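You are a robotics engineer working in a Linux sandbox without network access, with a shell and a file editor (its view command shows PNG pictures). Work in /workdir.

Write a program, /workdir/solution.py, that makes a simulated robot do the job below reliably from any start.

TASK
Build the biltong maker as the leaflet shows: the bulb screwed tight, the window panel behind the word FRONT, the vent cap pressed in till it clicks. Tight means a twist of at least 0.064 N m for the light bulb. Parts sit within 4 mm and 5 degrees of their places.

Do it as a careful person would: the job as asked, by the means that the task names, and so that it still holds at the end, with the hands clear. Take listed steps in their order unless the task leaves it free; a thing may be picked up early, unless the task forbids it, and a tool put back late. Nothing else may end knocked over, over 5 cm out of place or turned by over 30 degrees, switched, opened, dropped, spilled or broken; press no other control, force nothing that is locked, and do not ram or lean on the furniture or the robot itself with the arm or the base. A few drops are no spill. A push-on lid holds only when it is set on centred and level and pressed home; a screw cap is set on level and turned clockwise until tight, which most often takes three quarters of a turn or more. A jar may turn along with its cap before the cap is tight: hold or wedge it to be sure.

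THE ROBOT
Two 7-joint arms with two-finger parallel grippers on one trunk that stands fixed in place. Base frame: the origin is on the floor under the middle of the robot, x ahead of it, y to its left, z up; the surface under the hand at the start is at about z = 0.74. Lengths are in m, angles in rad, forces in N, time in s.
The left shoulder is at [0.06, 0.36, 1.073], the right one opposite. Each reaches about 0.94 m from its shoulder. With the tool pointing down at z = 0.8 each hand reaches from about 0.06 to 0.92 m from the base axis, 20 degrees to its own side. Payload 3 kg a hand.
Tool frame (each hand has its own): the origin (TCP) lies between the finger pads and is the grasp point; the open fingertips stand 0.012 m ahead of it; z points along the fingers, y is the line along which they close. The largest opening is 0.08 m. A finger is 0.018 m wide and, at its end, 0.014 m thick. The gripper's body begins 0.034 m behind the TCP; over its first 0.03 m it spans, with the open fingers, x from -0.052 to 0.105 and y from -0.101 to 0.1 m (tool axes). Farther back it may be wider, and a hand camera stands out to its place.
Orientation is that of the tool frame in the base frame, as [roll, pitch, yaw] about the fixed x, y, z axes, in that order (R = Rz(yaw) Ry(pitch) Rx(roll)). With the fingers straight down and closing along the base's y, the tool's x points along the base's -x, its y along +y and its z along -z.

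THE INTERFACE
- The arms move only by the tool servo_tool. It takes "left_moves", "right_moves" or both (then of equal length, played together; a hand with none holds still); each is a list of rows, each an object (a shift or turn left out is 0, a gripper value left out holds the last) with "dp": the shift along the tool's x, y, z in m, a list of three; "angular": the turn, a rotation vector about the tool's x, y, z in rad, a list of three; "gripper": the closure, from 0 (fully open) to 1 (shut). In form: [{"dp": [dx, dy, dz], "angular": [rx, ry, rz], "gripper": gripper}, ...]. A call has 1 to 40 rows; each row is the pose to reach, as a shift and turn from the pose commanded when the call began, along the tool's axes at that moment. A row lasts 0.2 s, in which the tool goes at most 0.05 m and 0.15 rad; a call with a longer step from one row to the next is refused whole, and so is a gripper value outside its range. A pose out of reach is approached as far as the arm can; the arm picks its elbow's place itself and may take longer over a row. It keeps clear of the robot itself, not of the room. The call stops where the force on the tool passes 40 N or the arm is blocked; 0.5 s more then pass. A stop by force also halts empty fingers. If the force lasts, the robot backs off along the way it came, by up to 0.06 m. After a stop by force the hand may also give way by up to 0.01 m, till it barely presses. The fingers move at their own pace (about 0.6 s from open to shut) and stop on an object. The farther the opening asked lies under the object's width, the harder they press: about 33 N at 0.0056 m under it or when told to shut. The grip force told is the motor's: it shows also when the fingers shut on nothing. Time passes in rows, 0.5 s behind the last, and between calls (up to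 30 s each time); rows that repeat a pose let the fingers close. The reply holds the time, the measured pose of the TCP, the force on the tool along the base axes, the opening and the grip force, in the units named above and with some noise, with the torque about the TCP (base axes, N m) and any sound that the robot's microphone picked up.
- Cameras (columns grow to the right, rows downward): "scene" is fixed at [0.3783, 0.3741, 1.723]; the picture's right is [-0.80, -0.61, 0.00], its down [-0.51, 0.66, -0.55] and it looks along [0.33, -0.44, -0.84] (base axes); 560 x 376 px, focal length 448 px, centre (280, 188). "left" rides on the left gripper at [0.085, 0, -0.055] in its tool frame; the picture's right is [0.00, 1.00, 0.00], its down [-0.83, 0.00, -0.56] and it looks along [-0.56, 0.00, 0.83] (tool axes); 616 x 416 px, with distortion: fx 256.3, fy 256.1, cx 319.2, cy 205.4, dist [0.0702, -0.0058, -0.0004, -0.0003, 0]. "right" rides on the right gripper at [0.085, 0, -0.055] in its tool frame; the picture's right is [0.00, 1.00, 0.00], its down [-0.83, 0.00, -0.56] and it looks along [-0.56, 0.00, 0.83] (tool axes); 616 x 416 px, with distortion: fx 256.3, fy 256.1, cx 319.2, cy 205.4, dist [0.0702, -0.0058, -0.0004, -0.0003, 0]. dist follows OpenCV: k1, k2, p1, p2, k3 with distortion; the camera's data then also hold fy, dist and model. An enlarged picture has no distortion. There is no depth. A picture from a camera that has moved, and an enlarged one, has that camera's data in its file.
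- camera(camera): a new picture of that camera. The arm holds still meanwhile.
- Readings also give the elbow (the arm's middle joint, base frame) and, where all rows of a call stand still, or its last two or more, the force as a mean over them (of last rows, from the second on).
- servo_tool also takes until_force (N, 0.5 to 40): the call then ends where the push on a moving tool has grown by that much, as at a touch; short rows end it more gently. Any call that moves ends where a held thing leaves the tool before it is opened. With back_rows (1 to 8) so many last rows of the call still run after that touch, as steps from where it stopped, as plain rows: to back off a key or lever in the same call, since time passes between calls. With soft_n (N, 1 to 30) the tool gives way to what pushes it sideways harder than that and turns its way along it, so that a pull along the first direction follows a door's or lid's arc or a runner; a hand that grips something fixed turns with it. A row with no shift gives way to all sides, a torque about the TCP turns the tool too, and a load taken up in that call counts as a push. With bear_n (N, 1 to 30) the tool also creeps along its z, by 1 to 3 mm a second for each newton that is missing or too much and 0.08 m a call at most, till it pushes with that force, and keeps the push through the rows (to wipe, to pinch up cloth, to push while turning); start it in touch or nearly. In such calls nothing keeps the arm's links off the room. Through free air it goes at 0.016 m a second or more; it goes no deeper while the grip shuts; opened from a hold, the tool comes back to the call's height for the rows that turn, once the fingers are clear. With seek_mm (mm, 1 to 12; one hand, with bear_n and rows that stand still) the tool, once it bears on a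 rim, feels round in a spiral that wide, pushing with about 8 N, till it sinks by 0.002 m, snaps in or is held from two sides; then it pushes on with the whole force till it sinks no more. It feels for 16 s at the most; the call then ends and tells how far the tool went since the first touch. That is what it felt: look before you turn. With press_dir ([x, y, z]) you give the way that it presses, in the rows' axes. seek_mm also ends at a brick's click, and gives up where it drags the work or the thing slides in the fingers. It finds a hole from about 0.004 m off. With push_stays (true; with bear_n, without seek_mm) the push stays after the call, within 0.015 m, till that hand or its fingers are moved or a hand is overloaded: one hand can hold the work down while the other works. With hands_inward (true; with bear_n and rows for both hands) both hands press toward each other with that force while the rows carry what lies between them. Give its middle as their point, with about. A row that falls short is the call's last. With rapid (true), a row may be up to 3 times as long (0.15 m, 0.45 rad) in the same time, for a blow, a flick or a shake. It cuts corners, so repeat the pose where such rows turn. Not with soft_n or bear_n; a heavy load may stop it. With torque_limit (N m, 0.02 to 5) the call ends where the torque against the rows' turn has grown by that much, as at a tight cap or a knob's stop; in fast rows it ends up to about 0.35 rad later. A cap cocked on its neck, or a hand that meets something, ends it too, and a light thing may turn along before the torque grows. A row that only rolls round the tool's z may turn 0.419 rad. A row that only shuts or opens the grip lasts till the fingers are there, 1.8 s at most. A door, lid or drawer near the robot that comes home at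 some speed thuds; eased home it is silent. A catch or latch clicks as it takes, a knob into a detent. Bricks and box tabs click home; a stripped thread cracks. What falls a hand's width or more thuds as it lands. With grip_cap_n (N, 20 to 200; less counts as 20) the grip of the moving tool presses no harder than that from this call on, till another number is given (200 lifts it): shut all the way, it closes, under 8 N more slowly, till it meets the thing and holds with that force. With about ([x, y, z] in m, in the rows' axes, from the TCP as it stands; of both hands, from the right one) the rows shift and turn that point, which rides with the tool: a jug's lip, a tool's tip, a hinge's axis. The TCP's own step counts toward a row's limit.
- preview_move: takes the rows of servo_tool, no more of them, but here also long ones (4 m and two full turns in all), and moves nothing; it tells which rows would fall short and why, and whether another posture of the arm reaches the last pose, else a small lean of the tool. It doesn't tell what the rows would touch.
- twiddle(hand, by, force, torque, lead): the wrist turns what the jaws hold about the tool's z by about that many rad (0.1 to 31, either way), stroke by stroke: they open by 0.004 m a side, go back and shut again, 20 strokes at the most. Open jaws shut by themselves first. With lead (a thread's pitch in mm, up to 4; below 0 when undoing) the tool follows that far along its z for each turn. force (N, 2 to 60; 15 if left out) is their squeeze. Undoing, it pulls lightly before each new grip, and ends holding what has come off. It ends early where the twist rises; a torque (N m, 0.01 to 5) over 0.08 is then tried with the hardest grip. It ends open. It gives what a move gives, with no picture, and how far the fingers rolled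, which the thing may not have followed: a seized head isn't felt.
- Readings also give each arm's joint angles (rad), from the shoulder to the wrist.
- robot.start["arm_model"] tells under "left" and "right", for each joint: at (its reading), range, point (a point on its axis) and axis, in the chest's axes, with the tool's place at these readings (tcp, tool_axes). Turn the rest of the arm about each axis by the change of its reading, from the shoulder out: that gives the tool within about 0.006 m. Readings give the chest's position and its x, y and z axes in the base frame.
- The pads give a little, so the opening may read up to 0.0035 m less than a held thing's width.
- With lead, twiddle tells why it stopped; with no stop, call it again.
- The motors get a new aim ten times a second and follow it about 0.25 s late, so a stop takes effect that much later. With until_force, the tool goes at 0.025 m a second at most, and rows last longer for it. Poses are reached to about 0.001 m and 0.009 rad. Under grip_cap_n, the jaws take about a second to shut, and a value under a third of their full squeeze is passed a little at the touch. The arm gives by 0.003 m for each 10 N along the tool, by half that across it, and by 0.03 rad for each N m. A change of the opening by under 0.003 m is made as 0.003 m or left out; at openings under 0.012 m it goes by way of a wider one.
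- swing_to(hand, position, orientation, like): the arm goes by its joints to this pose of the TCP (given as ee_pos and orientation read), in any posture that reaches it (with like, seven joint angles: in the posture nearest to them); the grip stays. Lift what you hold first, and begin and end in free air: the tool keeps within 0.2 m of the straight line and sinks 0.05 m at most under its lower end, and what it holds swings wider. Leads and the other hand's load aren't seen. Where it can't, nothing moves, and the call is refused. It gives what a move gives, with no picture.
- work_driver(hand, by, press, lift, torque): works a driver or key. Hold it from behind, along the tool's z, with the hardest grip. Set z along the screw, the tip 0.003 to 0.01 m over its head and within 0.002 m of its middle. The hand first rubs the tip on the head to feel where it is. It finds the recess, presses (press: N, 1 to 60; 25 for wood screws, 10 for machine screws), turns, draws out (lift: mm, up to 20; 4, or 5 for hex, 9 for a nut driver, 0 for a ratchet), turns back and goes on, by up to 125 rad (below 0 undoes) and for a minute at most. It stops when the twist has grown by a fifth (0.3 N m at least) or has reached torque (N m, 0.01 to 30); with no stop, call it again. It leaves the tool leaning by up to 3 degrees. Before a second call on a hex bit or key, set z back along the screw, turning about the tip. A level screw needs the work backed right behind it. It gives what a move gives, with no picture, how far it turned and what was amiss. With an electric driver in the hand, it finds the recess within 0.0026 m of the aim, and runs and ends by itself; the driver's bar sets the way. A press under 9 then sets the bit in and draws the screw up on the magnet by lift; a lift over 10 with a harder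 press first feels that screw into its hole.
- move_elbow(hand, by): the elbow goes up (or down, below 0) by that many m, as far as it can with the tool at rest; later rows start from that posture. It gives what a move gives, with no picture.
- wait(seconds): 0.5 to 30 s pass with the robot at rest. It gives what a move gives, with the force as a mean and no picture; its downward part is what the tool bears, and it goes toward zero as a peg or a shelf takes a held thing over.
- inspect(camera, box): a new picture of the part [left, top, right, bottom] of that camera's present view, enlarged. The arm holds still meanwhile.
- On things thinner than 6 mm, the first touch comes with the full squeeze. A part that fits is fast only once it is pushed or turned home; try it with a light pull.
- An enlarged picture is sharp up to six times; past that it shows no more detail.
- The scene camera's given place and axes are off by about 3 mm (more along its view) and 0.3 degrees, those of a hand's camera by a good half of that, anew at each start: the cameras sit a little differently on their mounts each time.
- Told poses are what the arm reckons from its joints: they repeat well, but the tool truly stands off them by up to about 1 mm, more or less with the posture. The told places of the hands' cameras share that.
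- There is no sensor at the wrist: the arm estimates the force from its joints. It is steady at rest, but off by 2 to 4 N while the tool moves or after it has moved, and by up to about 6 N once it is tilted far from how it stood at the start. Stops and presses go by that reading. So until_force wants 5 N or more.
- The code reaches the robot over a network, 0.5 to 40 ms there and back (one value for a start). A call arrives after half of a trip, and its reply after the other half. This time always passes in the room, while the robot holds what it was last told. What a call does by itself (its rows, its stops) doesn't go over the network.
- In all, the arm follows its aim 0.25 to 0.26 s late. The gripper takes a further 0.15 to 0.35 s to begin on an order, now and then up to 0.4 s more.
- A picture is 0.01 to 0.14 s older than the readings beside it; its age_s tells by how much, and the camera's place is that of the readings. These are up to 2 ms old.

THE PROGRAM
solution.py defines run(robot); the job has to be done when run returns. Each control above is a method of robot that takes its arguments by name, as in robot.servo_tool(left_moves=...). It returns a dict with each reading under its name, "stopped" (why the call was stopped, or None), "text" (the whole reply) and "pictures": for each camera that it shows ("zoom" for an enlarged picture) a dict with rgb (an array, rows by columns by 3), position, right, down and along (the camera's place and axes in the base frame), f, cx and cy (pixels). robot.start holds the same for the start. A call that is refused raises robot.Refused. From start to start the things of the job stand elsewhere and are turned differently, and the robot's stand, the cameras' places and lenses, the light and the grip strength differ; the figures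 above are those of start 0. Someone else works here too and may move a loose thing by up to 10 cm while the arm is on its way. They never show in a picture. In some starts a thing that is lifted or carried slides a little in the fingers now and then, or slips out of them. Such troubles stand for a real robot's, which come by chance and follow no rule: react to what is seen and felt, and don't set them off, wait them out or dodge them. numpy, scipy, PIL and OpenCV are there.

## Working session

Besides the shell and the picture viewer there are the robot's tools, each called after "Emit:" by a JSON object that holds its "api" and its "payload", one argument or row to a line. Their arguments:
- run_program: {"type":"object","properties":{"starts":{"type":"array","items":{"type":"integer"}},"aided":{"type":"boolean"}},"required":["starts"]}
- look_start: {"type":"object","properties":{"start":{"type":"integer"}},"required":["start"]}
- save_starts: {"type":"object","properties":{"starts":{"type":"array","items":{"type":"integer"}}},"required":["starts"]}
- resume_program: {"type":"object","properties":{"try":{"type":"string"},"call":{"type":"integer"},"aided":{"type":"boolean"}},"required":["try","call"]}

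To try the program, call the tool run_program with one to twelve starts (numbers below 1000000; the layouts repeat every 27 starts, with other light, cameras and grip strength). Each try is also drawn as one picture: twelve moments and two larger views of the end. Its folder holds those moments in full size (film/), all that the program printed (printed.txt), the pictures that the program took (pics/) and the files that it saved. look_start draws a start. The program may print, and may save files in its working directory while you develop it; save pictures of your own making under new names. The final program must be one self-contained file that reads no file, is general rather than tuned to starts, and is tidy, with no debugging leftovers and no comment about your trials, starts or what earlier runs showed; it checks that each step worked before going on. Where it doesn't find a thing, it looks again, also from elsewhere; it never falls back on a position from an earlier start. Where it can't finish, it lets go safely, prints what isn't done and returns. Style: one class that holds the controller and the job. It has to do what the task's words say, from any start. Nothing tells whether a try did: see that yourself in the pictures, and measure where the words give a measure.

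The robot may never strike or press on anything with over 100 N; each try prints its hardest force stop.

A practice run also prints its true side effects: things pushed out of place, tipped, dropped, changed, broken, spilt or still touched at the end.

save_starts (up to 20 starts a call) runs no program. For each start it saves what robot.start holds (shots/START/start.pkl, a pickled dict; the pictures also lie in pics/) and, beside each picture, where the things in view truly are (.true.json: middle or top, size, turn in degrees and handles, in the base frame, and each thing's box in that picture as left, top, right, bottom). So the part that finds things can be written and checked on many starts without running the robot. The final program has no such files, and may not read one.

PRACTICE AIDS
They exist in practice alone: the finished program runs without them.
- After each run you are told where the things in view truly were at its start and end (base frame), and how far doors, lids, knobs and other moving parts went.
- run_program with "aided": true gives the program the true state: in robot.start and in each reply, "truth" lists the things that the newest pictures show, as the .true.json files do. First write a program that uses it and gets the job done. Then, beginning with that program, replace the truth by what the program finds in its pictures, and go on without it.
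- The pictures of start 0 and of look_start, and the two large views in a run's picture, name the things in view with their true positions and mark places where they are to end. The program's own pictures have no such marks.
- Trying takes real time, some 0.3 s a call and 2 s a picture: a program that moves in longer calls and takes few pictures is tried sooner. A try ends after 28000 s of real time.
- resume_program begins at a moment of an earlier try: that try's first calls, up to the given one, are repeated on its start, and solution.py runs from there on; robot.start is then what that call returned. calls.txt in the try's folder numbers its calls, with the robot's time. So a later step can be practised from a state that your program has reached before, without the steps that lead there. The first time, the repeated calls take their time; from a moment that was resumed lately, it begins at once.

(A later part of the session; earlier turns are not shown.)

```bash
cd /workdir && cat src/40_look.py src/50_handle.py
```

```text
    # Looking

    def look(self, hand, points=None):
        """An enlarged picture of the points, or of nearly all that the hand's camera sees."""
        size = np.array(self.lenses[hand]["rgb"].shape[1::-1])
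        low, high = size * (0.1, 0), size * (0.9, 0.8)
        if points is not None:
            pixels = lens_pixels(self.lenses[hand], apply(inverse(self.pose(hand)), points))
            low = np.clip(pixels.min(0) - 15, 0, size - 70)
            high = np.clip(pixels.max(0) + 15, low + 70, size)
        reply = self.call("inspect", camera=hand, box=[int(value) for value in (*low, *high)])
        hands = [self.arm(hand)[0], *self.arm(OTHER[hand])]
        view = make_view(reply["pictures"]["zoom"], self.gains[hand], hand, self.pose(hand), hands)
        view.camera = view.tool @ self.mounts[hand] @ view.lens
        return view

    def vantage(self, hand, points, azimuth, elevation, away, taken=()):
        """A free tool pose from which the camera sees the points, looking about the given way.

        It had better see them from another side than the views that are taken already.
        """
        options = product(np.arange(-90, 91, 15), range(-9, 76, 12), (-0.05, 0, 0.07, 0.15),
                          (0, 25, -25), (0, 15))
        around, dips, farther, aside, raised = np.array(list(options)).T
        sights = sight_line(azimuth + around, dips)
        eyes = (points.min(0) + points.max(0)) / 2 - sights * (away + farther[:, None])
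        poses = tool_poses(np.c_[eyes, azimuth + around + aside, 0 * aside, 56 - dips + raised])
        poses = poses @ shift(*-CAMERA[:3, 3])
        cost = (angle_between(sights, sight_line(azimuth, elevation)) / 25 + 5 * np.abs(farther)
                + np.abs(aside) / 100 + raised / 100)
        for view in taken:
            apart = angle_between(sights, unit(points.mean(0) - view.camera[:3, 3]))
            cost += 2 * shortfall(apart, 35)
        for end in self.dead_ends:
            cost += 2 * shortfall(np.linalg.norm((poses - end)[:, :3, 3], axis=1), 0.15)
        other, load = OTHER[hand], self.held[OTHER[hand]]
        arm = self.arm(other) if load else []
        ahead = self.arm_at(other, *(self.courses[other][-2:] if load else [tool(PARK[other])]))
        spare, body, tip = self.margins(hand, poses, OPEN, self.things + arm + ahead)
        cost += shortfall(spare - 0.015, 0.03) + shortfall(np.minimum(body, tip) - 0.02, 0.028)
        cost += FORBIDDEN * (poses[:, 0, 3] < NEAREST)
        order = np.argsort(cost)[:60]
        for i in order:
            local = apply(inverse(poses[i] @ CAMERA), points)
            outside = (np.abs(local[:, :2]) > local[:, 2:] * (1.1, 0.75)).any(1)
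            screens = [*self.others(load), *arm, obstacle(poses[i], *hand_boxes(OPEN))]
            cost[i] += 4 * (outside | hidden(eyes[i], points, screens, skin=0.002)).mean()
        best = order[cost[order].argmin()]
        return poses[best], cost[best]

    def observe(self, hand, points, azimuth, elevation, away=0.3, frame=None, taken=()):
        """Goes to see the points, and takes a picture of the frame's points or of these."""
        pose, cost = self.vantage(hand, points, azimuth, elevation, away, taken)
        if cost >= FORBIDDEN:
            raise RuntimeError(f"the {hand} hand finds no place to look from")
        self.dead_ends.append(pose)
        self.travel(hand, pose)
        self.dead_ends.pop()
        return self.look(hand, points if frame is None else frame)

    def refit(self, views, *loose, calibrate=False):
        """Fits things to the views, and tells whether all of them were found there."""
        items, before = [item for item, _ in loose], self.base.pose
        for item in items:
            if item.seat is not None:
                item.pose = before @ item.seat @ turn("x", lean_of(item, before))
        fit(views, loose, self.others(*items), self.mounts, calibrate)
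        for item in self.others(*items):
            if item.seat is not None:
                item.pose = self.base.pose @ inverse(before) @ item.pose
        for hand, item in self.held.items():
            if item:
                item.pivot = inverse(item.pose) @ self.pose(hand)
        return all(item.quality > FOUND for item in items)

    def search(self, views, kind, things, level=TABLE, dropped=False):
        """The best thing of a kind in the views that overlaps none of these things, or None.

        It stands at the given level, or, if it was dropped, on whatever lies about there.
        """
        height = level + {"bulb": 0.004, "rod": 0.013}.get(kind, 0)
        guesses, found = [], []
        for score, pose in scan(views, kind, height, {"rod": 20, "holder": 10}.get(kind, 3)):
            if kind == "rod":
                pose[2, 3] = level + (ROD_ON_REST if self.on_rest(pose) else ROD_RADIUS)
            if score > LIKELY:
                guesses.append((thing(kind, pose), ROUGHLY))
                lying = resting(thing(kind, pose), things, level + 0.04) if dropped else pose
                if distance(lying, pose) > 2:
                    guesses.append((thing(kind, lying), DROPPED))
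                if dropped and kind == "cap":
                    guesses.append((thing(kind, lying @ CAP_FLIP), UPTURNED))
        for item, sigma in guesses:
            if not overlaps(item, things, 0.012):
                standing = self.in_slots(item, "window") if kind == "holder" else []
                fit(views, [(item, sigma)], things + standing, self.mounts)
                score = likeness(views, item)
                if score > ALIKE and item.quality > FOUND and not overlaps(item, things, 0.003):
                    found.append((score * item.quality, item))
        return max(found, key=lambda pair: pair[0])[1] if found else None

    def on_rest(self, pose):
        return any((np.abs(apply(inverse(rest.pose), pose[:3, 3])[:2]) < (0.045, 0.05)).all()
                   for rest in self.all_of("rest"))

    def all_of(self, *kinds):
        return [item for item in self.things if item.kind in kinds]

    def built_in(self, *kinds):
        return [item for item in self.all_of(*kinds) if item.seat is not None]

    def in_slots(self, holder, kind):
        return [thing(kind, holder.pose @ shift(0, SLOT_PITCH * (slot - 1.5), SLOT_FLOOR))
                for slot in range(4)]

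    def overview(self, stations):
        """Pictures of the table from above, the hands at each pair of places in turn."""
        views = []
        for station in stations:
            for hand, (x, y) in station.items():
                if not self.held[hand]:
                    self.travel(hand, tool((x, y, 1.23), tilt=-8))
                    views.append(self.look(hand))
        return views

    def rise(self):
        """Takes both hands up from where they start, to see the table from above."""
        for hand in HANDS:
            x, y, z = self.pose(hand)[:3, 3]
            ahead, above = (max(x, 0.5), y, z + 0.02), (max(x, 0.55), min(y, 0.3), 1.2)
            self.move(hand, tool(ahead), tool(above))

    def survey(self):
        """Finds all the parts, the holder, the rod rest and what stands round them."""
        self.things, self.room = [], self.room[:1]
        self.views = self.overview(STATIONS)
        self.base = self.discover("base")
        self.find_room(self.views)
        self.discover("lid")
        holder = self.discover("holder")
        self.things += self.in_slots(holder, "window")
        self.calibrate(self.views)
        self.base_start = self.base.pose
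        self.find_panels(self.views)
        for kind in ("pan", "rest", "rod", "rod", "rod", "cap"):
            self.discover(kind)
        self.room.append(obstacle(self.discover("bulb").pose, *disc_boxes(0.02, (-0.004, 0.02))))

    def discover(self, kind):
        """Adds a thing of this kind to those that are known, looking from elsewhere if need be."""
        item = self.search(self.views, kind, self.things)
        if not item:
            self.views += self.overview(MORE_STATIONS)
            item = self.search(self.views, kind, self.things)
        if not item:
            raise RuntimeError(f"no {kind} is to be seen")
        self.things.append(item)
        return item

    def find_room(self, views):
        """Takes what is left of the table, and the leaflet behind the base, as tall obstacles."""
        xs, ys = np.arange(0.5, 1.2, 0.005), np.arange(-0.8, 0.9, 0.005)
        grid = np.dstack(np.meshgrid(xs, ys, indexing="ij"))
        table = plan_view(views, "table", TABLE, grid)[xs < 0.8] > 0.6
        boxes = [box((-1, 2), (ys[table.mean(0) > 0.3].max(), 2), (0, 2))]
        paper = (plan_view(views, "plain", TABLE, grid) > 0.7).astype(np.uint8)
        paper = cv2.morphologyEx(paper, cv2.MORPH_OPEN, np.ones((2, 10), np.uint8))
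        x, y, _ = self.base.pose[:3, 3]
        for left in np.arange(y + 0.1, y - 0.6, -0.1):
            rows = paper[:, (ys <= left) & (ys > left - 0.1)].any(1) & (xs > x + 0.12)
            if rows.any():
                foot = xs[rows.argmax()]
                boxes += [box((foot + lean, 2), (left - 0.1, left), (0, TABLE + height))
                          for lean, height in ((0, 0.1), (0.02, 0.2), (0.04, 0.28))]
        self.room.append(obstacle(np.eye(4), *boxes))

    def calibrate(self, views):
        """Looks at the base from several sides to learn how the cameras sit, and where FRONT is."""
        socket = apply(self.base.pose, [(0, 0, UPRIGHT_TOP - 0.03)])
        frame = apply(self.base.pose, self.base.shape.skin)
        close = [self.observe(hand, socket, -SIDE[hand] * azimuth, elevation, 0.28, frame)
                 for hand in reversed(HANDS)
                 for azimuth, elevation in ((15, 75), (80, 55), (0, 40))]
        if not self.refit(close + views, (self.base, ROUGHLY), calibrate=True):
            raise RuntimeError("the base is not where it was seen")
        face = product([-0.085], np.linspace(-0.06, 0.06, 120), np.linspace(0.01, 0.026, 12))
        pixels = project(close[-1], apply(self.base.pose, list(face)))
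        light = sample(close[-1].light, pixels).mean(-1)
        if (light < 0.7 * np.percentile(light, 70)).mean() < 0.05:
            self.base.pose = self.base.pose @ turn("z", 180)

    def find_panels(self, views):
        """Tells which panel stands in each slot of the holder, and how."""
        holder = self.all_of("holder")[0]
        frame = apply(holder.pose, box_skin(box(0.123, 0.1, (0, BOX_TOP)), 1))
        tops = apply(holder.pose, box_skin(box((-0.1, 0), 0.08, (0.15, BOX_TOP)), 1))
        views = views + [self.observe("left", tops, heading(holder.pose) + aside, 45, 0.33, frame)
                         for aside in (-20, 10)]
        if not self.refit(views, (holder, ROUGHLY)):
            raise RuntimeError("the holder is not where it was seen")
        self.things = self.others(*self.all_of("window"))
        panels = self.in_slots(holder, "window")
        for slot, blank in enumerate(panels):
            options = [thing("window", blank.pose), thing("gauze", blank.pose),
                       thing("gauze", blank.pose @ turn("z", 180))]
            around = self.things + panels[:slot] + panels[slot + 1:]
            for option in options:
                fit(views, [(option, STANDING)], around, self.mounts)
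            panels[slot] = max(options, key=lambda option: option.quality)
        wide = [panel for panel in panels if panel.kind == "window"]
        if len(wide) != 2:
            raise RuntimeError("the holder doesn't hold two wide and two gauze panels")
        edge = dots(0.1, (0, 0), PANEL_HEIGHT, 0.01)
        pixels = [project(views[-1], apply(panel.pose, edge)) for panel in wide]
        green = sample(colours(views[-1], "green"), np.array(pixels)).mean(1)
        wide[green.argmax()].kind = "back"
        self.things += panels

    def look_round(self, item, directions):
        """Pictures of a thing from these directions, each by the free hand that gets there best."""
        views, points = [], skin_of(item)
        frame = np.vstack([points, item.pose[:3, 3] + box_skin(box(0.12, 0.12, 0), 1)])
        for azimuth, elevation in directions:
            cost, hand = min((self.vantage(hand, points, azimuth, elevation, 0.35)[1], hand)
                             for hand in HANDS if not self.held[hand])
            if cost < FORBIDDEN:
                views.append(self.observe(hand, points, azimuth, elevation, 0.35, frame, views))
        return views

    def find_again(self, part):
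        """Looks over the table anew, for this part above all, and follows what has been moved."""
        views, hand = self.overview(STATIONS), part and self.hand_with(part)
        if hand:
            self.fit_held(hand, [self.look(hand), *self.look_round(part, [(0, 20), (60, 20)])])
        elif part:
            views += self.look_round(thing(part.kind, self.landings(part)[0]), [(0, 75), (0, 45)])
        for item in self.things:
            if item.seat is None and item is not part:
                self.follow_up(item, views)
        if part and not hand and not self.follow_up(part, views, dropped=True):
            if not self.follow_up(part, views + self.overview(MORE_STATIONS), dropped=True):
                raise RuntimeError(f"the {part.kind} is nowhere to be seen")

    def fit_held(self, hand, views, *anchors):
        """Finds out how the held part lies in the fingers, even if it has slid a good way."""
        item = best = self.held[hand]
        self.refit(views, (item, HANDLING[item.kind].held), *anchors)
        for pose in slides(item):
            slid = thing(item.kind, pose)
            slid.pivot = item.pivot
            fit(views, [(slid, SLID)], self.others(item), self.mounts)
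            best = slid if slid.quality > best.quality + 0.2 / len(views) else best
        if best is not item:
            item.pose, item.pivot = best.pose, inverse(best.pose) @ self.pose(hand)
            self.refit(views, (item, HANDLING[item.kind].held), *anchors)

    def landings(self, item):
        """Where a part may have fallen: straight down from where it was, or in or by a seat."""
        below = resting(item, self.others(item), skin_of(item)[:, 2].min() + 0.003)
        misses = shift(), shift(z=0.01), shift(0.017, 0, 0.01), shift(-0.017, 0, 0.01)
        return [below, *(self.base.pose @ miss @ seat for miss in misses for seat in item.seats)]

    def follow_up(self, item, views, dropped=False):
        """Finds a thing where it was, or else wherever it fits better, and tells whether it did."""
        riders = [other for other in self.things if self.rides_on(other, item)]
        things, levels = self.others(item, *riders), [TABLE]
        guesses = [(item.pose, leeway(item)), (item.home, leeway(item))]
        if dropped:
            views = [SimpleNamespace(**{**vars(view), "known": known_lines(view, things)})
                     for view in views]
            guesses += [(pose, DROPPED) for pose in (item.pose, item.home, *self.landings(item))]
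< truncated lines 273-305 >
...     cost = (shortfall(spare, 0.04) + shortfall(spare, 0.012)
                + shortfall(body, 0.012) + shortfall(tip, 0.003))
        return cost.reshape(poses.shape[:-2]).max(0)

    def passing_costs(self, meetings, lefts, rights):
        """For each meeting and each grip of each hand, the cost of both holding a part there."""
        key = lefts.tobytes(), rights.tobytes()
        if key not in self.passes:
            costs = []
            for meeting in meetings:
                limbs = self.limbs("right", meeting @ rights)
                arms = [self.arm_at("left", pose) for pose in meeting @ lefts]
                gaps = np.min([[clearance(*limb, arm) for arm in arms] for limb in limbs], 0)
                left, right = (arm_links(hand, self.shoulders[hand], meeting @ grips)[0]
                               for hand, grips in zip(HANDS, (lefts, rights)))
                costs.append(shortfall(left, 0.04)[:, None] + shortfall(right, 0.04)
                             + shortfall(gaps - 0.005, 0.02))
            self.passes[key] = np.array(costs)
        return self.passes[key]

    def lifting(self, item):
        """The poses by which a part leaves its place; a panel goes along its slot in the holder."""
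        if not any(self.rides_on(item, holder) for holder in self.all_of("holder")):
            return np.array([shift(z=0.05) @ item.pose])
        back = -0.07 * np.sign(item.pose[0, 0])
        return item.pose @ np.array([shift(z=0.04), shift(back, 0, PANEL_HEIGHT + 0.015)])

    def taking_costs(self, hand, item, grips, things):
        """For each grip, the cost of taking a part from where it is."""
        poses = [item.pose @ grips @ shift(z=-STANDOFF), item.pose @ grips,
                 *self.lifting(item)[:, None] @ grips]
        return self.strain(hand, np.array(poses), HANDLING[item.kind].opening, things)

    def placing_costs(self, hand, item, grips, way, things):
        """For each spin and grip, the cost of taking a part through the poses of the way."""
        poses = np.array(way)[:, None, None] @ HANDLING[item.kind].spins[:, None] @ grips
        poses = np.concatenate([poses, poses[-1:] @ shift(z=-RETREAT / 2)])
        return self.strain(hand, poses, HANDLING[item.kind].opening, things)

    def plan(self, item, way, things):
        """The best way to get a part through the poses of the way, the last one being its seat.

        It gives the cost, the hand and grip that take the part, the hand and grip that place it,
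        and the spin with which it goes into the seat.
        """
        how, holding = HANDLING[item.kind], self.hand_with(item)
        grips, costs = how.grips, how.costs
        if holding:
            grips, costs = np.array([item.pivot, *grips]), np.r_[0, costs]
            take = {hand: np.full(len(grips), np.inf) for hand in HANDS}
            take[holding][0] = 0
        else:
            take = {hand: self.taking_costs(hand, item, grips, things) for hand in HANDS}
        place = {hand: self.placing_costs(hand, item, grips, way, things) for hand in HANDS}
        plans = []
        for giver, taker in (*zip(HANDS, HANDS), *OTHER.items()):
            if giver == taker:
                link = np.where(np.eye(len(grips)), 0, np.inf)[None]
            elif how.meetings and min(plan.cost for plan in plans) > HANDOVER:
                both = self.passing_costs(how.meetings, grips, grips)
                link = HANDOVER + costs + (both if giver == "left" else both.transpose(0, 2, 1))
            else:
                break
            total = (costs + take[giver])[:, None] + link + place[taker].min(0)
            meeting, first, second = np.unravel_index(total.argmin(), total.shape)
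            plans.append(SimpleNamespace(
                cost=total.min(), giver=giver, first=grips[first], meeting=meeting,
                hand=taker, grip=grips[second], spin=how.spins[place[taker][:, second].argmin()]))
        return min(plans, key=lambda plan: plan.cost)

    def spot(self, hand, item, sigma):
        """Tells whether the hand's camera shows the part about where it should be, and fits it."""
        return self.refit([self.look(hand, skin_of(item))], (item, sigma))

    def grasp(self, hand, item, grip, sigma):
        """Goes to the part, looks where exactly it is, and shuts the fingers on it."""
        how = HANDLING[item.kind]
        onward = [] if self.held[OTHER[hand]] else self.lifting(item) @ grip
        self.travel(hand, item.pose @ grip @ shift(z=-STANDOFF), item.pose @ grip, *onward)
        if not self.spot(hand, item, sigma):
            raise RuntimeError(f"the {item.kind} is not where it was seen")
        self.set_width(hand, how.opening)
        goal = item.pose @ grip
        if self.move(hand, goal @ shift(z=-0.035), step=0.012, until_force=15):
            self.move(hand, goal, step=0.005, until_force=10)
        there = (distance(self.pose(hand), goal) < 4 and self.spot(hand, item, sigma)
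                 and distance(goal, item.pose @ grip) < MOST_SKEW)
        if there:
            self.call("servo_tool", **{hand + "_moves": [{"gripper": 1}] * 3}, grip_cap_n=how.force)
        if not there or abs(self.width(hand) - how.width + 0.001) > min(0.004, how.width / 2):
            self.release(hand, how.opening)
            raise RuntimeError(f"the fingers didn't get round the {item.kind}")
        if not self.hand_with(item):
            item.home = goal @ inverse(grip)
        item.grip = item.pivot = grip
        self.held = {hand: item, OTHER[hand]: None}

    def lift(self, hand):
        """Lifts the held part; a panel that lags behind in the fingers is let down again."""
        item = self.held[hand]
        first, *rest = self.lifting(item) @ item.pivot
        self.move(hand, first, step=0.006)
        if item.kind in PANELS:
            self.fit_held(hand, [self.look(hand)])
            if distance(item.pivot, item.grip) > MOST_SKEW:
                self.set_down(hand)
                raise RuntimeError(f"the {item.kind} slid in the fingers")
        for pose in rest:
            self.move(hand, pose, step=0.016)

    def release(self, hand, opening):
        """Opens the fingers and draws them back."""
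        self.forget_hold(hand)
        self.set_width(hand, opening)
        self.move(hand, self.pose(hand) @ shift(z=-RETREAT), step=0.012)

    def pass_on(self, item, meeting, grip):
        """Hands a part to the other hand, which takes it with this grip."""
        giver = self.hand_with(item)
        self.travel(giver, meeting @ item.pivot, meeting @ item.pivot)
        self.grasp(OTHER[giver], item, grip, SLID)
        self.release(giver, HANDLING[item.kind].opening + 0.02)

    def give_up_grip(self, item):
        """Ends a grip that is of no more use: a panel is passed on, any other part put back."""
        giver, how = self.hand_with(item), HANDLING[item.kind]
        if item.kind in PANELS:
            pair = [item.pivot[None] if hand == giver else how.grips for hand in HANDS]
            costs = self.passing_costs(how.meetings, *pair).reshape(-1, len(how.grips)) + how.costs
            meeting, grip = np.unravel_index(costs.argmin(), costs.shape)
            self.pass_on(item, how.meetings[meeting], how.grips[grip])
        else:
            self.put_back(giver)

    def fetch(self, item, entry, path):
        """Takes a part in by the poses of the entry, so that it can go on along the path."""
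        plan = self.plan(item, entry + path, self.others(item))
        if plan.cost >= FORBIDDEN:
            if self.hand_with(item):
                self.give_up_grip(item)
            elif item.kind == "rod" and self.taking_cost(item, self.others(item)) >= FORBIDDEN:
                self.push_out(item)
            elif item.kind == "rod":
                self.lay_aside(item, entry + path, self.base.pose)
            raise RuntimeError(f"there is no way to get the {item.kind} to its place")
        if not self.hand_with(item):
            self.sounds = []
            self.grasp(plan.giver, item, plan.first, leeway(item))
            self.lift(plan.giver)
        if plan.hand != plan.giver:
            self.pass_on(item, HANDLING[item.kind].meetings[plan.meeting], plan.grip)
        item.grip = item.pivot
        course = np.array(entry + path[-1:]) @ plan.spin @ item.grip
        self.travel(plan.hand, *course, course[-1] @ shift(z=-RETREAT))
        self.move(plan.hand, *course[:-1], step=0.012)
        return plan.hand, plan.spin

    def sight(self, hand, anchors, directions):
        """Looks at the held part and at what it goes into, with both cameras, and fits them."""
        item, views = self.held[hand], []
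        frame = skin_of(item, *(anchor for anchor, _ in anchors))
        away = 0.2 + np.ptp(item.shape.skin[:, 2]) * 0.6
        for azimuth, elevation in directions:
            views.append(self.observe(OTHER[hand], skin_of(item), SIDE[hand] * azimuth, elevation,
                                      away, frame, views))
        self.fit_held(hand, [self.look(hand), *views], *anchors)
        if max(anchor.quality for anchor, _ in anchors) < FOUND:
            raise RuntimeError(f"the {item.kind}'s seat is not where it should be")
        if item.quality < FOUND:
            raise RuntimeError(f"the {item.kind} is not to be seen in the fingers")

    def insert(self, hand, poses):
        """Takes the held part through the poses till it bears, and tells whether it is then down.

        On its way down it stops at a light touch; sideways it may push a little harder.
        """
        def sinking(leg):
            way = leg[1][:3, 3] - leg[0][:3, 3]
            return -way[2] > np.linalg.norm(way[:2])

        item = self.held[hand]
        goals = [pose @ item.pivot for pose in (*poses, shift(z=-0.003) @ poses[-1])]
        self.move(hand, goals[0], step=0.008)
        for downward, legs in groupby(zip(goals, goals[1:]), sinking):
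            stops = [end for _, end in legs]
            if not self.move(hand, *stops, step=0.004, until_force=6 if downward else 12):
                break
        low, high = HANDLING[item.kind].bearing
        return low < self.pose(hand)[2, 3] - goals[-2][2, 3] < high

    def install(self, item, seats, entry, path, anchors, directions, across, shove=(0, 0, 0)):
        """Fetches a part, sets it into its seat, lets go and checks that it has settled there.

        path gives the poses into the seat for a grip; the part is seen from the directions, as
        azimuths toward the holding hand and elevations, at the entry's last pose. Where it doesn't
        go down, it is seen anew and tried a little to either side, across. Once down, it is shoved.
        """
        item.seats = seats
        lies_there = not self.hand_with(item) and self.seat_of(item) is not None
        if lies_there and self.seated(item, anchors):
            return
        hand, spin = self.fetch(item, entry, path(np.eye(4)))
        for nudge in (0, 1, -1, 2, -2):
            self.sight(hand, anchors, directions)
            if distance(item.pivot, item.grip) > MOST_SKEW:
                hand, spin = self.fetch(item, entry, path(np.eye(4)))
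                self.sight(hand, anchors, directions)
            poses = path(spin @ item.pivot)
            aside = shift(*poses[-1][:3, :3] @ np.multiply(across, nudge))
            if self.insert(hand, [aside @ pose @ spin for pose in poses]):
                break
            rise = shift(z=poses[0][2, 3] - item.pose[2, 3])
            self.move(hand, rise @ self.pose(hand), entry[-1] @ spin @ item.pivot, step=0.006)
        else:
            raise RuntimeError(f"the {item.kind} doesn't go into its seat")
        if np.any(shove):
            self.move(hand, shift(*shove) @ self.pose(hand), step=0.002)
        self.release(hand, HANDLING[item.kind].opening)
        if not self.seated(item, anchors):
            raise RuntimeError(f"the {item.kind} has not settled in its seat")

    def seat_of(self, item):
        """The seat that a part lies in, if any."""
        found = inverse(self.base.pose) @ item.pose
        seat = min((seat @ spin for seat in item.seats for spin in HANDLING[item.kind].spins),
                   key=lambda pose: np.abs(pose - found).sum())
        foot = item.shape.skin[item.shape.skin[:, 2] == item.shape.skin[:, 2].min()]
        rise = apply(found, foot)[:, 2] - apply(seat, foot)[:, 2]
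        near = np.linalg.norm((found - seat)[:2, 3]) < SEATED_ASIDE
        return seat if near and -SEATED_BELOW < rise.min() <= rise.max() < SEATED_ABOVE else None

    def seated(self, item, anchors):
        """Looks whether a part lies in a seat; if so, it counts as built in from now on."""
        parts, item.seat = [item, *(anchor for anchor, _ in anchors)], None
        views = [self.look(hand, skin_of(*parts)) for hand in HANDS]
        for directions in ([], [(30, 50), (-30, 50)]):
            views += self.look_round(item, directions)
            self.refit(views, (item, SET_DOWN), *anchors)
            item.seat = self.seat_of(item) if item.quality > FOUND else None
            if item.seat is not None:
                return True
        return False

    def come_over(self, item, point, width, tilts=(0,)):
        """Takes the hand that gets there best to above a point of a built-in part.

        It gives the hand, and the tool's pose at that point.
        """
        poses = np.array([tool(point, *angles) for angles in product(range(-90, 91, 30), tilts)])
        course = np.array([shift(z=RETREAT) @ poses, poses])
        costs = np.array([self.strain(hand, course, width, self.others(item))
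                          + [distance(self.pose(hand), pose) / 1000 for pose in poses]
                          for hand in HANDS])
        side, best = np.unravel_index(costs.argmin(), costs.shape)
        self.travel(HANDS[side], *course[:, best])
        self.set_width(HANDS[side], width)
        return HANDS[side], poses[best]

    def put_back(self, hand):
        """Sets the held part down where it was taken from, or on what it meets above that place."""
        item = self.held[hand]
        way = np.array([*self.lifting(thing(item.kind, item.home))[::-1], item.home]) @ item.pivot
        _, arm_room, _ = self.margins(hand, way, self.width(hand), self.others(item))
        if arm_room.min() < -0.005:
            raise RuntimeError(f"there is no room for the arm to put the {item.kind} back")
        self.travel(hand, *way)
        self.move(hand, *way[1:], step=0.005, until_force=6)
        self.release(hand, HANDLING[item.kind].opening)

    def set_down(self, hand):
        """Lowers the held part till it bears on whatever is below, and lets go."""
        item = self.held[hand]
        drop = shift(z=TABLE - skin_of(item)[:, 2].min())
        self.move(hand, drop @ self.pose(hand), step=0.005, until_force=6)
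        self.release(hand, HANDLING[item.kind].opening)
```

```bash
cd /workdir && sed -n 255,297p src/40_look.py; sed -n 1,12p src/50_handle.py; cat src/60_job.py src/70_steps.py
```

```text
            item.pose, item.pivot = best.pose, inverse(best.pose) @ self.pose(hand)
            self.refit(views, (item, HANDLING[item.kind].held), *anchors)

    def landings(self, item):
        """Where a part may have fallen: straight down from where it was, or in or by a seat."""
        below = resting(item, self.others(item), skin_of(item)[:, 2].min() + 0.003)
        misses = shift(), shift(z=0.01), shift(0.017, 0, 0.01), shift(-0.017, 0, 0.01)
        return [below, *(self.base.pose @ miss @ seat for miss in misses for seat in item.seats)]

    def follow_up(self, item, views, dropped=False):
        """Finds a thing where it was, or else wherever it fits better, and tells whether it did."""
        riders = [other for other in self.things if self.rides_on(other, item)]
        things, levels = self.others(item, *riders), [TABLE]
        guesses = [(item.pose, leeway(item)), (item.home, leeway(item))]
        if dropped:
            views = [SimpleNamespace(**{**vars(view), "known": known_lines(view, things)})
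                     for view in views]
            guesses += [(pose, DROPPED) for pose in (item.pose, item.home, *self.landings(item))]
            levels += [lid.pose[2, 3] + LID_TOP for lid in self.built_in("lid")]
        options = [thing(item.kind, pose) for pose, _ in guesses]
        for option, (_, sigma) in zip(options, guesses):
            fit(views, [(option, sigma)], things + riders, self.mounts)
        if item.kind == "rod":
            options[2:] = [option for option in options[2:] if not overlaps(option, things, 0.004)]
        if item.kind not in PANELS:
            options += [self.search(views, item.kind, things, level, dropped) for level in levels]
        options = [option for option in options if option and (
            dropped or np.linalg.norm((option.pose - item.pose)[:3, 3]) < MOST_MOVED)]
        best = max(options, key=lambda option: option.quality + 0.03 * (option is options[0]))
        if best.quality > FOUND and (dropped or best is not options[0] or item.kind in PANELS):
            if item.shape.period == 180 and abs(wrap(heading(best.pose) - heading(item.pose))) > 90:
                best.pose = best.pose @ turn("z", 180)
            for rider in riders:
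                rider.pose = rider.home = best.pose @ inverse(item.pose) @ rider.pose
            item.pose = item.home = best.pose
        return best.quality > FOUND

    def rides_on(self, item, carrier):
        """Whether a thing goes along when the base or the holder is moved."""
        if carrier.kind == "holder":
            inside = np.abs(apply(inverse(carrier.pose), item.pose[:3, 3])) < (0.1, 0.1, 0.02)
            return item.kind in PANELS and inside.all()
        return carrier.kind == "base" and item.seat is not None

    # Handling

    def strain(self, hand, poses, width, things):
        """A cost for how near the worst tool pose along the first axis comes to the limits."""
        things = things + self.arm_at(OTHER[hand], tool(PARK[OTHER[hand]]))
        spare, body, tip = self.margins(hand, poses.reshape(-1, 4, 4), width, things)
        cost = (shortfall(spare, 0.04) + shortfall(spare, 0.012)
                + shortfall(body, 0.012) + shortfall(tip, 0.003))
        return cost.reshape(poses.shape[:-2]).max(0)

    def passing_costs(self, meetings, lefts, rights):

    # The job

    def on_base(self, item, points=(0, 0, 0)):
        """Points of a thing, in the base's frame."""
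        return apply(inverse(self.base.pose) @ item.pose, points)

    def anchors(self, *kinds):
        """The base and the panels of these kinds that stand in it, with how far they may be off."""
        return [(self.base, NEARLY), *((panel, LEANING) for panel in self.built_in(*kinds))]

    def set_bulb(self, bulb):
        """Stands the bulb in its socket."""
        def over(height):
            return self.base.pose @ shift(z=SOCKET_TOP + height)

        def path(_):
            return [over(0.004), *swaying(over(-0.005), 0.0015, 0.0015), over(-0.008), over(-0.01)]

        self.install(bulb, [shift(z=SOCKET_TOP - 0.01)], [over(0.09), over(0.012)], path,
                     self.anchors(), [(25, 25), (-25, 35)], (0.002, 0, 0))

    def tighten_bulb(self):
        """Turns the bulb till the twist at the wrist is well over what counts as tight."""
        bulb, opening = self.all_of("bulb")[0], HANDLING["bulb"].opening
        foot = SOCKET_TOP + np.clip(self.on_base(bulb)[2] - SOCKET_TOP + 0.002, -0.019, -0.01)
        point = apply(self.base.pose, (0, 0, foot + BULB_GRIP))
        hand, grip = self.come_over(bulb, point, opening + 0.01)
        self.move(hand, grip, step=0.006, until_force=10)
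        self.set_width(hand, opening)
        turning = (self.call("twiddle", hand=hand, by=25, torque=0.18, lead=2.8) for _ in range(4))
        tight = any("torque" in (reply["stopped"] or "") for reply in turning)
        self.release(hand, opening)
        if not tight:
            raise RuntimeError("the bulb has not come tight")
        bulb.seats = [shift(z=SOCKET_TOP - 0.019)]
        bulb.pose = self.base.pose @ bulb.seats[0]
        if not self.seated(bulb, self.anchors()):
            raise RuntimeError("the bulb is not all the way in")

    def lay_pan(self, pan):
        """Lays the pan on the uprights, between their pegs."""
        seat = shift(z=UPRIGHT_TOP)

        def path(grip):
            place, edge = self.base.pose @ seat, (0.05 * np.sign(grip[0, 3]), 0, 0)
            return [*edge_first(place, edge, 7, PEG_TOP - UPRIGHT_TOP, 0.004, 0.0013), place]

        entry = [self.base.pose @ shift(z=PEG_TOP + 0.025)]
        self.install(pan, [seat], entry, path, self.anchors(), [(30, 25), (90, 35)], (0.0015, 0, 0))

    def stand_wide(self, panel):
        """Stands the window in the groove behind the word FRONT, or the back panel opposite."""
        end = 1 if panel.kind == "back" else -1
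        lean = 15 * (end * self.base.pose[0, 0] > 0)
        seat = wide_seat(end)

        def place(out=0.0, up=0.0, inward=0.0):
            return self.base.pose @ seat @ shift(0, out, up) @ turn("x", inward)

        def path(grip):
            edge = (WIDE_HALF * np.sign(grip[0, 3]), 0, 0)
            over, *inside = edge_first(place(), edge, 4, BASE_TOP - GROOVE_FLOOR, 0.008, 0.002)
            return [over, *swaying(shift(z=-0.004) @ over), *inside,
                    place(0, 0.005), place(0.0016, 0.003, 0.5), place(0.0016, 0, 0.5)]

        entry = [place(0.025, 0.145, lean), place(0.012, 0.085, lean / 2), place(0.004, 0.042)]
        self.install(panel, [seat], entry, path, self.anchors(), [(45, 25), (90, 30)],
                     (0, 0.001, 0), shove=0.002 * place()[:3, 1])

    def stand_gauze(self, panel, end):
        """Brings a gauze panel in between the wide ones, its ledge inward, and stands it there."""
        seat = gauze_seat(end)

        def place(along=0.0, out=0.0, up=0.0):
            return self.base.pose @ seat @ shift(along, -out, up)

        def path(grip):
            lead, up = np.sign(grip[0, 3]), BASE_TOP - GROOVE_FLOOR + 0.005
            corner = (lead * GAUZE_HALF, PANEL_HALF, 0)
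            stops = (-0.003, 0.016, 6), (-0.003, 0, 6), (0.0015, 0, 6), (0.0015, 0, 0), (0, 0, 0)
            poses = [place(lead * along, out, up) @ about(corner, turn("xz", (9, lead * yaw)))
                     for along, out, yaw in stops]
            return [*poses, *swaying(shift(z=-0.0045) @ poses[-1]),
                    place(0, 0, up - 0.009) @ turn("x", 6), place(0, 0, up - 0.011),
                    place(0, 0, 0.005), place(0, -0.0012, 0.003), place(0, -0.0012)]

        entry = [place(0, 0.045, 0.045) @ turn("x", 5)]
        self.install(panel, [seat], entry, path, self.anchors("back", "window"),
                     [(60, 50), (0, 25)], (0, 0.001, 0))

    def taking_cost(self, rod, things):
        return self.plan(rod, [shift(z=0.06) @ rod.pose], things).cost

    def clear_base(self):
        """Moves the base back a little if a rod lies too close by it for the fingers."""
        rods = self.all_of("rod")
        if max(self.taking_cost(rod, self.others(*rods)) for rod in rods) >= FORBIDDEN:
            wish = self.base_start[:3, 3] + (0.025, 0, 0)
            self.drag_base(self.base_place(wish, self.others(self.base)))

    def work_place(self):
        """Where the base is to stand: where it is, unless that is hard to reach."""
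        if self.base_start[0, 3] < EASY_REACH:
            return self.base.pose
        shoulder = self.shoulders["left" if self.base_start[1, 3] > 0 else "right"]
        return self.base_place(shoulder, self.others(self.base, *self.all_of("rod")))

    def make_room(self, rod):
        """Lays a rod aside if the hand couldn't get at it once the panels stand."""
        rods, goal = self.rods_by_distance(), self.work_place()
        taken_before = rods[:[other is rod for other in rods].index(True) + 1]
        way, things = [goal @ rod_seat(0)], self.others(self.base, *taken_before) + [walls(goal)]
        if self.hand_with(rod) or self.plan(rod, way, things).cost > AWKWARD:
            self.lay_aside(rod, way, goal)

    def draw_base_near(self):
        if np.linalg.norm(self.work_place() - self.base.pose) > 0.005:
            self.drag_base(self.work_place())

    def rods_by_distance(self):
        """The loose rods, the farthest from the base first."""
        rods = [rod for rod in self.all_of("rod") if rod.seat is None]
        return sorted(rods, key=lambda rod: -np.linalg.norm(self.on_base(rod)))

    def base_place(self, wish, things):
        """The free place nearest to the wish to which the base may be moved from its first one."""
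        steps = np.array([step for step in product(np.arange(-0.04, 0.041, 0.002), repeat=2)
                          if np.hypot(*step) < BASE_PLAY])
        places = np.array([shift(*step) @ self.base_start for step in steps])
        gaps = clearance(places, box(0.085, 0.125, (0.001, BASE_TOP))[None], things)
        away = np.linalg.norm((places[:, :3, 3] - wish), axis=1)
        return places[(away + 0.01 * shortfall(gaps - 0.002, 0.002)).argmin()]

    def drag_base(self, goal):
        """Slides the base over the table by one of its uprights, and looks where it has got to."""
        plan = self.plan(self.base, [goal], self.others(self.base))
        self.grasp(plan.hand, self.base, plan.grip, NEARLY)
        self.move(plan.hand, goal @ plan.grip, step=0.003, until_force=30)
        self.release(plan.hand, HANDLING["base"].opening + 0.01)
        middle = apply(self.base.pose, [(0, 0, BASE_TOP)])
        views = [self.observe(plan.hand, middle, azimuth, 60, 0.3, skin_of(self.base))
                 for azimuth in (30, -30)]
        if not self.refit(views, (self.base, ROUGHLY)) or distance(self.base.pose, goal) > 8:
            raise RuntimeError("the base is not where it was to go")

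    def free_place(self, rod, way, base_pose):
        """A spot of bare table for a rod, from which it can go the way into a box at this pose."""
        xs, ys = (np.arange(low, high, 0.02) for low, high in WORKSPACE)
        places = np.array([shift(x, y, TABLE + ROD_RADIUS) @ turn("z", yaw)
                           for x, y, yaw in product(xs, ys, (0, 90))])
        room, now = box(0.035, ROD_HALF + 0.025, ROD_RADIUS), self.others(rod)
        spots = np.array([apply(place, box_skin(room, 0.02))[:, :2] for place in places])
        bare = bare_table(self.views, spots).all(1)
        places = places[bare & (clearance(places, room[None], now) > 0)]
        how, later = HANDLING["rod"], self.others(rod, self.base) + [walls(base_pose)]
        plain = places @ np.array([tool((0, 0, 0.006), yaw) for yaw in (90, -90)])[:, None]
        laying, hanging = [], []
        for hand in HANDS:
            there = self.strain(hand, plain[None], 2 * how.opening, later + [self.base]).min(0)
            taking = (how.costs + self.taking_costs(hand, rod, how.grips, now)).min()
            placing = (how.costs + self.placing_costs(hand, rod, how.grips, way, later)).min()
            laying.append(there + {None: taking, hand: 0}.get(self.hand_with(rod), FORBIDDEN))
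            hanging.append(there + placing)
        away = np.linalg.norm(places[:, :3, 3] - rod.pose[:3, 3], axis=1)
        elbow_room = clearance(places, box(0.11, 0.11, (0.06, 0.3))[None], later + [self.base])
        bother = away + shortfall(np.maximum(elbow_room + 0.05, 0), 0.08)
        likely = np.argsort(np.min(laying, 0) + np.min(hanging, 0) + bother)[:15:3]
        costs = [bother[i] + self.plan(rod, [shift(z=0.03) @ places[i], places[i]], now).cost
                 + self.plan(thing("rod", places[i]), way, later).cost for i in likely]
        if min(costs, default=FORBIDDEN) >= FORBIDDEN:
            raise RuntimeError("there is no place to lay a rod aside")
        return places[likely[np.argmin(costs)]]

    def lay_aside(self, rod, way, base_pose):
        place = self.free_place(rod, way, base_pose)
        hand, spin = self.fetch(rod, [shift(z=0.03) @ place], [place])
        self.insert(hand, [shift(z=height) @ place @ spin for height in (0.012, 0.003)])
        self.release(hand, HANDLING["rod"].opening + 0.004)
        rod.pose = rod.home = place

    def push_out(self, rod):
        """Pushes a rod out from beside the box with the fingertips, sideways or end first."""
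        leans = product(range(-90, 91, 30), (0, 15, 22, 30), (0, 20, -20))
        tips = np.array([tool((0, 0, 0), *lean) @ shift(z=-FINGERTIP) for lean in leans])
        fixed, options = self.others(rod, *self.all_of("rest")), []
        for side, push in product((1, -1), ROD_PUSHES):
            way = unit(side * np.array(push))
            touch = -way * (ROD_RADIUS, ROD_HALF, 0) - way * 0.011
            spots = apply(rod.pose, [touch - way * 0.008, touch + side * np.array(push)])
            spots[:, 2] = np.maximum(spots[:, 2] - 0.005, TABLE + 0.005)
            behind, ahead = (shift(*spot) @ tips for spot in spots)
            course = np.array([shift(z=RETREAT) @ behind, behind, ahead])
            pushed = thing("rod", rod.pose @ shift(*side * np.array(push)))
            taking = self.taking_cost(pushed, self.others(rod)) + 20 * np.linalg.norm(push)
            for hand in HANDS:
                costs = (taking + self.strain(hand, course[:2], 0.0, self.things)
                         + self.strain(hand, course[2:], 0.0, fixed))
                options.append((costs.min(), hand, course[:, costs.argmin()], pushed.pose))
        cost, hand, (above, behind, ahead), pose = min(options, key=lambda option: option[0])
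        if cost >= FORBIDDEN:
            raise RuntimeError("the fingers can't get at the rod")
        self.set_width(hand, 0.0)
        self.travel(hand, above, behind, ahead)
        if self.move(hand, behind, step=0.005, until_force=8):
            self.move(hand, ahead, step=0.003, until_force=8)
            rod.pose = pose
        self.move(hand, behind, above, step=0.008)

    def hang_rod(self, rod):
        """Hangs a rod in the first free pair of notches that it can be got to with ease."""
        def effort(seat):
            way = [self.base.pose @ shift(z=up) @ seat for up in (0.05, 0)]
            return max(self.plan(rod, way, self.others(rod)).cost, AWKWARD)

        taken = [other.seat[0, 3] for other in self.built_in("rod")]
        seats = [seat for seat in map(rod_seat, (1, -1, 0)) if seat[0, 3] not in taken]
        seat = min(seats, key=effort)

        def path(grip):
            faces = [self.on_base(panel, (0, PANEL_HALF, PANEL_HEIGHT))[1]
                     for panel in self.all_of("gauze")]
            place = self.base.pose @ seat @ shift(y=np.mean(faces))
            play, depth = np.ptp(faces) / 2 - ROD_HALF, PANEL_HEIGHT - NOTCH_FLOOR
            pushed_back = np.sign(faces) * np.maximum(np.abs(faces), ROD_HALF)
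            final = self.base.pose @ seat @ shift(y=pushed_back.mean())
            edge = (0, ROD_HALF * (1 if grip[1, 2] > 0 else -1), 0)
            poses = edge_first(place, edge, 6, depth, 0.005 - play, 0.002 + abs(play))
            return [*poses, final @ shift(z=0.015), final]

        entry = [self.base.pose @ seat @ shift(z=0.05)]
        self.install(rod, seats, entry, path, self.anchors("gauze"), [(0, 30)], (0.001, 0, 0))

    def put_lid(self, lid):
        """Lays the lid on, one corner first, so that it draws in the panels that lean out."""
        seat = shift(z=BOX_TOP - LID_RIM)

        def path(_):
            faces = [(0, y, PANEL_HEIGHT) for y in (-PANEL_HALF, PANEL_HALF)]
            tops = np.vstack([self.on_base(panel, faces) for panel in self.all_of(*PANELS)])[:, :2]
            lead = np.where(tops.max(0) + tops.min(0) > 0, 1, -1)
            near, far = (tops * lead).max(0) - LID_INNER, (tops * lead).min(0) + LID_INNER
            tilt = turn("xy", (-2.5 * lead[1], 4 * lead[0]))
            dipped = about((*lead * LID_INNER, LID_RIM), tilt)
            wide, snug = lead * (near + 0.005), lead * (np.minimum(near, far) - (0.003, 0.0015))
            stops = [(wide, 0.014), (wide, 0.004), (snug, 0.004), ((0, 0), 0.003), ((0, 0), 0)]
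            poses = [self.base.pose @ seat @ shift(*place, up) for place, up in stops]
            return [*(pose @ dipped for pose in poses[:3]), *poses[2:]]

        entry = [self.base.pose @ shift(z=BOX_TOP + 0.04)]
        self.install(lid, [seat], entry, path, self.anchors(*PANELS), [(60, 5), (0, 10)],
                     (0.001, 0.001, 0))

    def set_cap(self, cap):
        """Sets the cap into the lid's collar."""
        lid, collar = self.all_of("lid")[0], shift(z=COLLAR_TOP)

        def path(_):
            return [lid.pose @ collar @ shift(z=height) for height in (0.004, -0.004)]

        seat, entry = lid.seat @ collar @ shift(z=-0.008), [lid.pose @ collar @ shift(z=0.012)]
        self.install(cap, [seat], entry, path, [(self.base, NEARLY), (lid, NEARLY)],
                     [(75, 15), (0, 15)], (0.0015, 0, 0))

    def press_cap(self):
        """Presses on the cap's middle with the shut fingertips."""
        cap = self.all_of("cap")[0]
        point = apply(self.base.pose @ cap.seat, (0, 0, CAP_TOP + FINGERTIP))
        hand, touch = self.come_over(cap, point, 0.0, (0, 15, 30))
        self.move(hand, shift(z=0.012) @ touch, step=0.012)
        self.move(hand, shift(z=-0.004) @ touch, step=0.003, until_force=6)
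        self.call("servo_tool", **{hand + "_moves": [{}] * 15}, bear_n=30,
                  press_dir=(-self.pose(hand)[2, :3]).tolist())
        self.move(hand, shift(z=RETREAT) @ self.pose(hand), step=0.012)
        self.set_width(hand, OPEN)
        if not any("snap" in sound or "click" in sound for sound in self.sounds):
            raise RuntimeError("the cap has not clicked")

    def preparations(self):
        """The steps that make room for the hands, each with the part that it moves."""
        yield self.clear_base, None
        for rod in self.rods_by_distance():
            yield self.make_room, rod
        yield self.draw_base_near, None

    def steps(self):
        """The steps in the leaflet's order, each with its name and the kind of part it fetches."""
        return [("set the bulb in", self.set_bulb, "bulb"),
                ("screw the bulb tight", self.tighten_bulb, None),
                ("lay the drip pan on", self.lay_pan, "pan"),
                ("stand the back panel in", self.stand_wide, "back"),
                ("stand the window panel in", self.stand_wide, "window"),
                *(("stand a gauze panel in", partial(self.stand_gauze, end=end), "gauze")
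                  for end in (-1, 1)),
                *[("hang a rod", self.hang_rod, "rod")] * 3,
                ("put the lid on", self.put_lid, "lid"),
                ("set the vent cap in", self.set_cap, "cap"),
                ("press the vent cap till it clicks", self.press_cap, None)]

    def loose(self, kind):
        """The part of this kind that is to be fetched next."""
        parts = self.rods_by_distance() if kind == "rod" else self.all_of(kind)
        return next((part for part in parts if part.seat is None), None)

    def succeeds(self, action, *arguments):
        try:
            action(*arguments)
        except (RuntimeError, ValueError, self.robot.Refused) as trouble:
            print(f"Trouble: {trouble}.")
            return False
        return True

    def attempt(self, step, part):
        """Does a step, looking the table over anew after each mishap; tells whether it got done."""
        for count in range(ATTEMPTS):
            if count and step != self.survey and not self.succeeds(self.find_again, part):
                continue
            if self.succeeds(step, *([part] if part else [])):
                return True
        self.let_go()
        return False

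    def let_go(self):
        """Sets down whatever is still held."""
        for hand in HANDS:
            if self.held[hand] and not self.succeeds(self.put_back, hand) and self.held[hand]:
                self.succeeds(self.set_down, hand)

    def build(self):
        to_do = self.steps()
        self.rise()
        if self.attempt(self.survey, None):
            for step, part in self.preparations():
                self.attempt(step, part)
            while to_do and self.attempt(to_do[0][1], self.loose(to_do[0][2])):
                to_do.pop(0)
        for hand in HANDS:
            self.succeeds(self.park, hand)
        left = ", ".join(name for name, _, _ in to_do)
        print(f"Not done: {left}." if left else "The biltong maker is built.")
```

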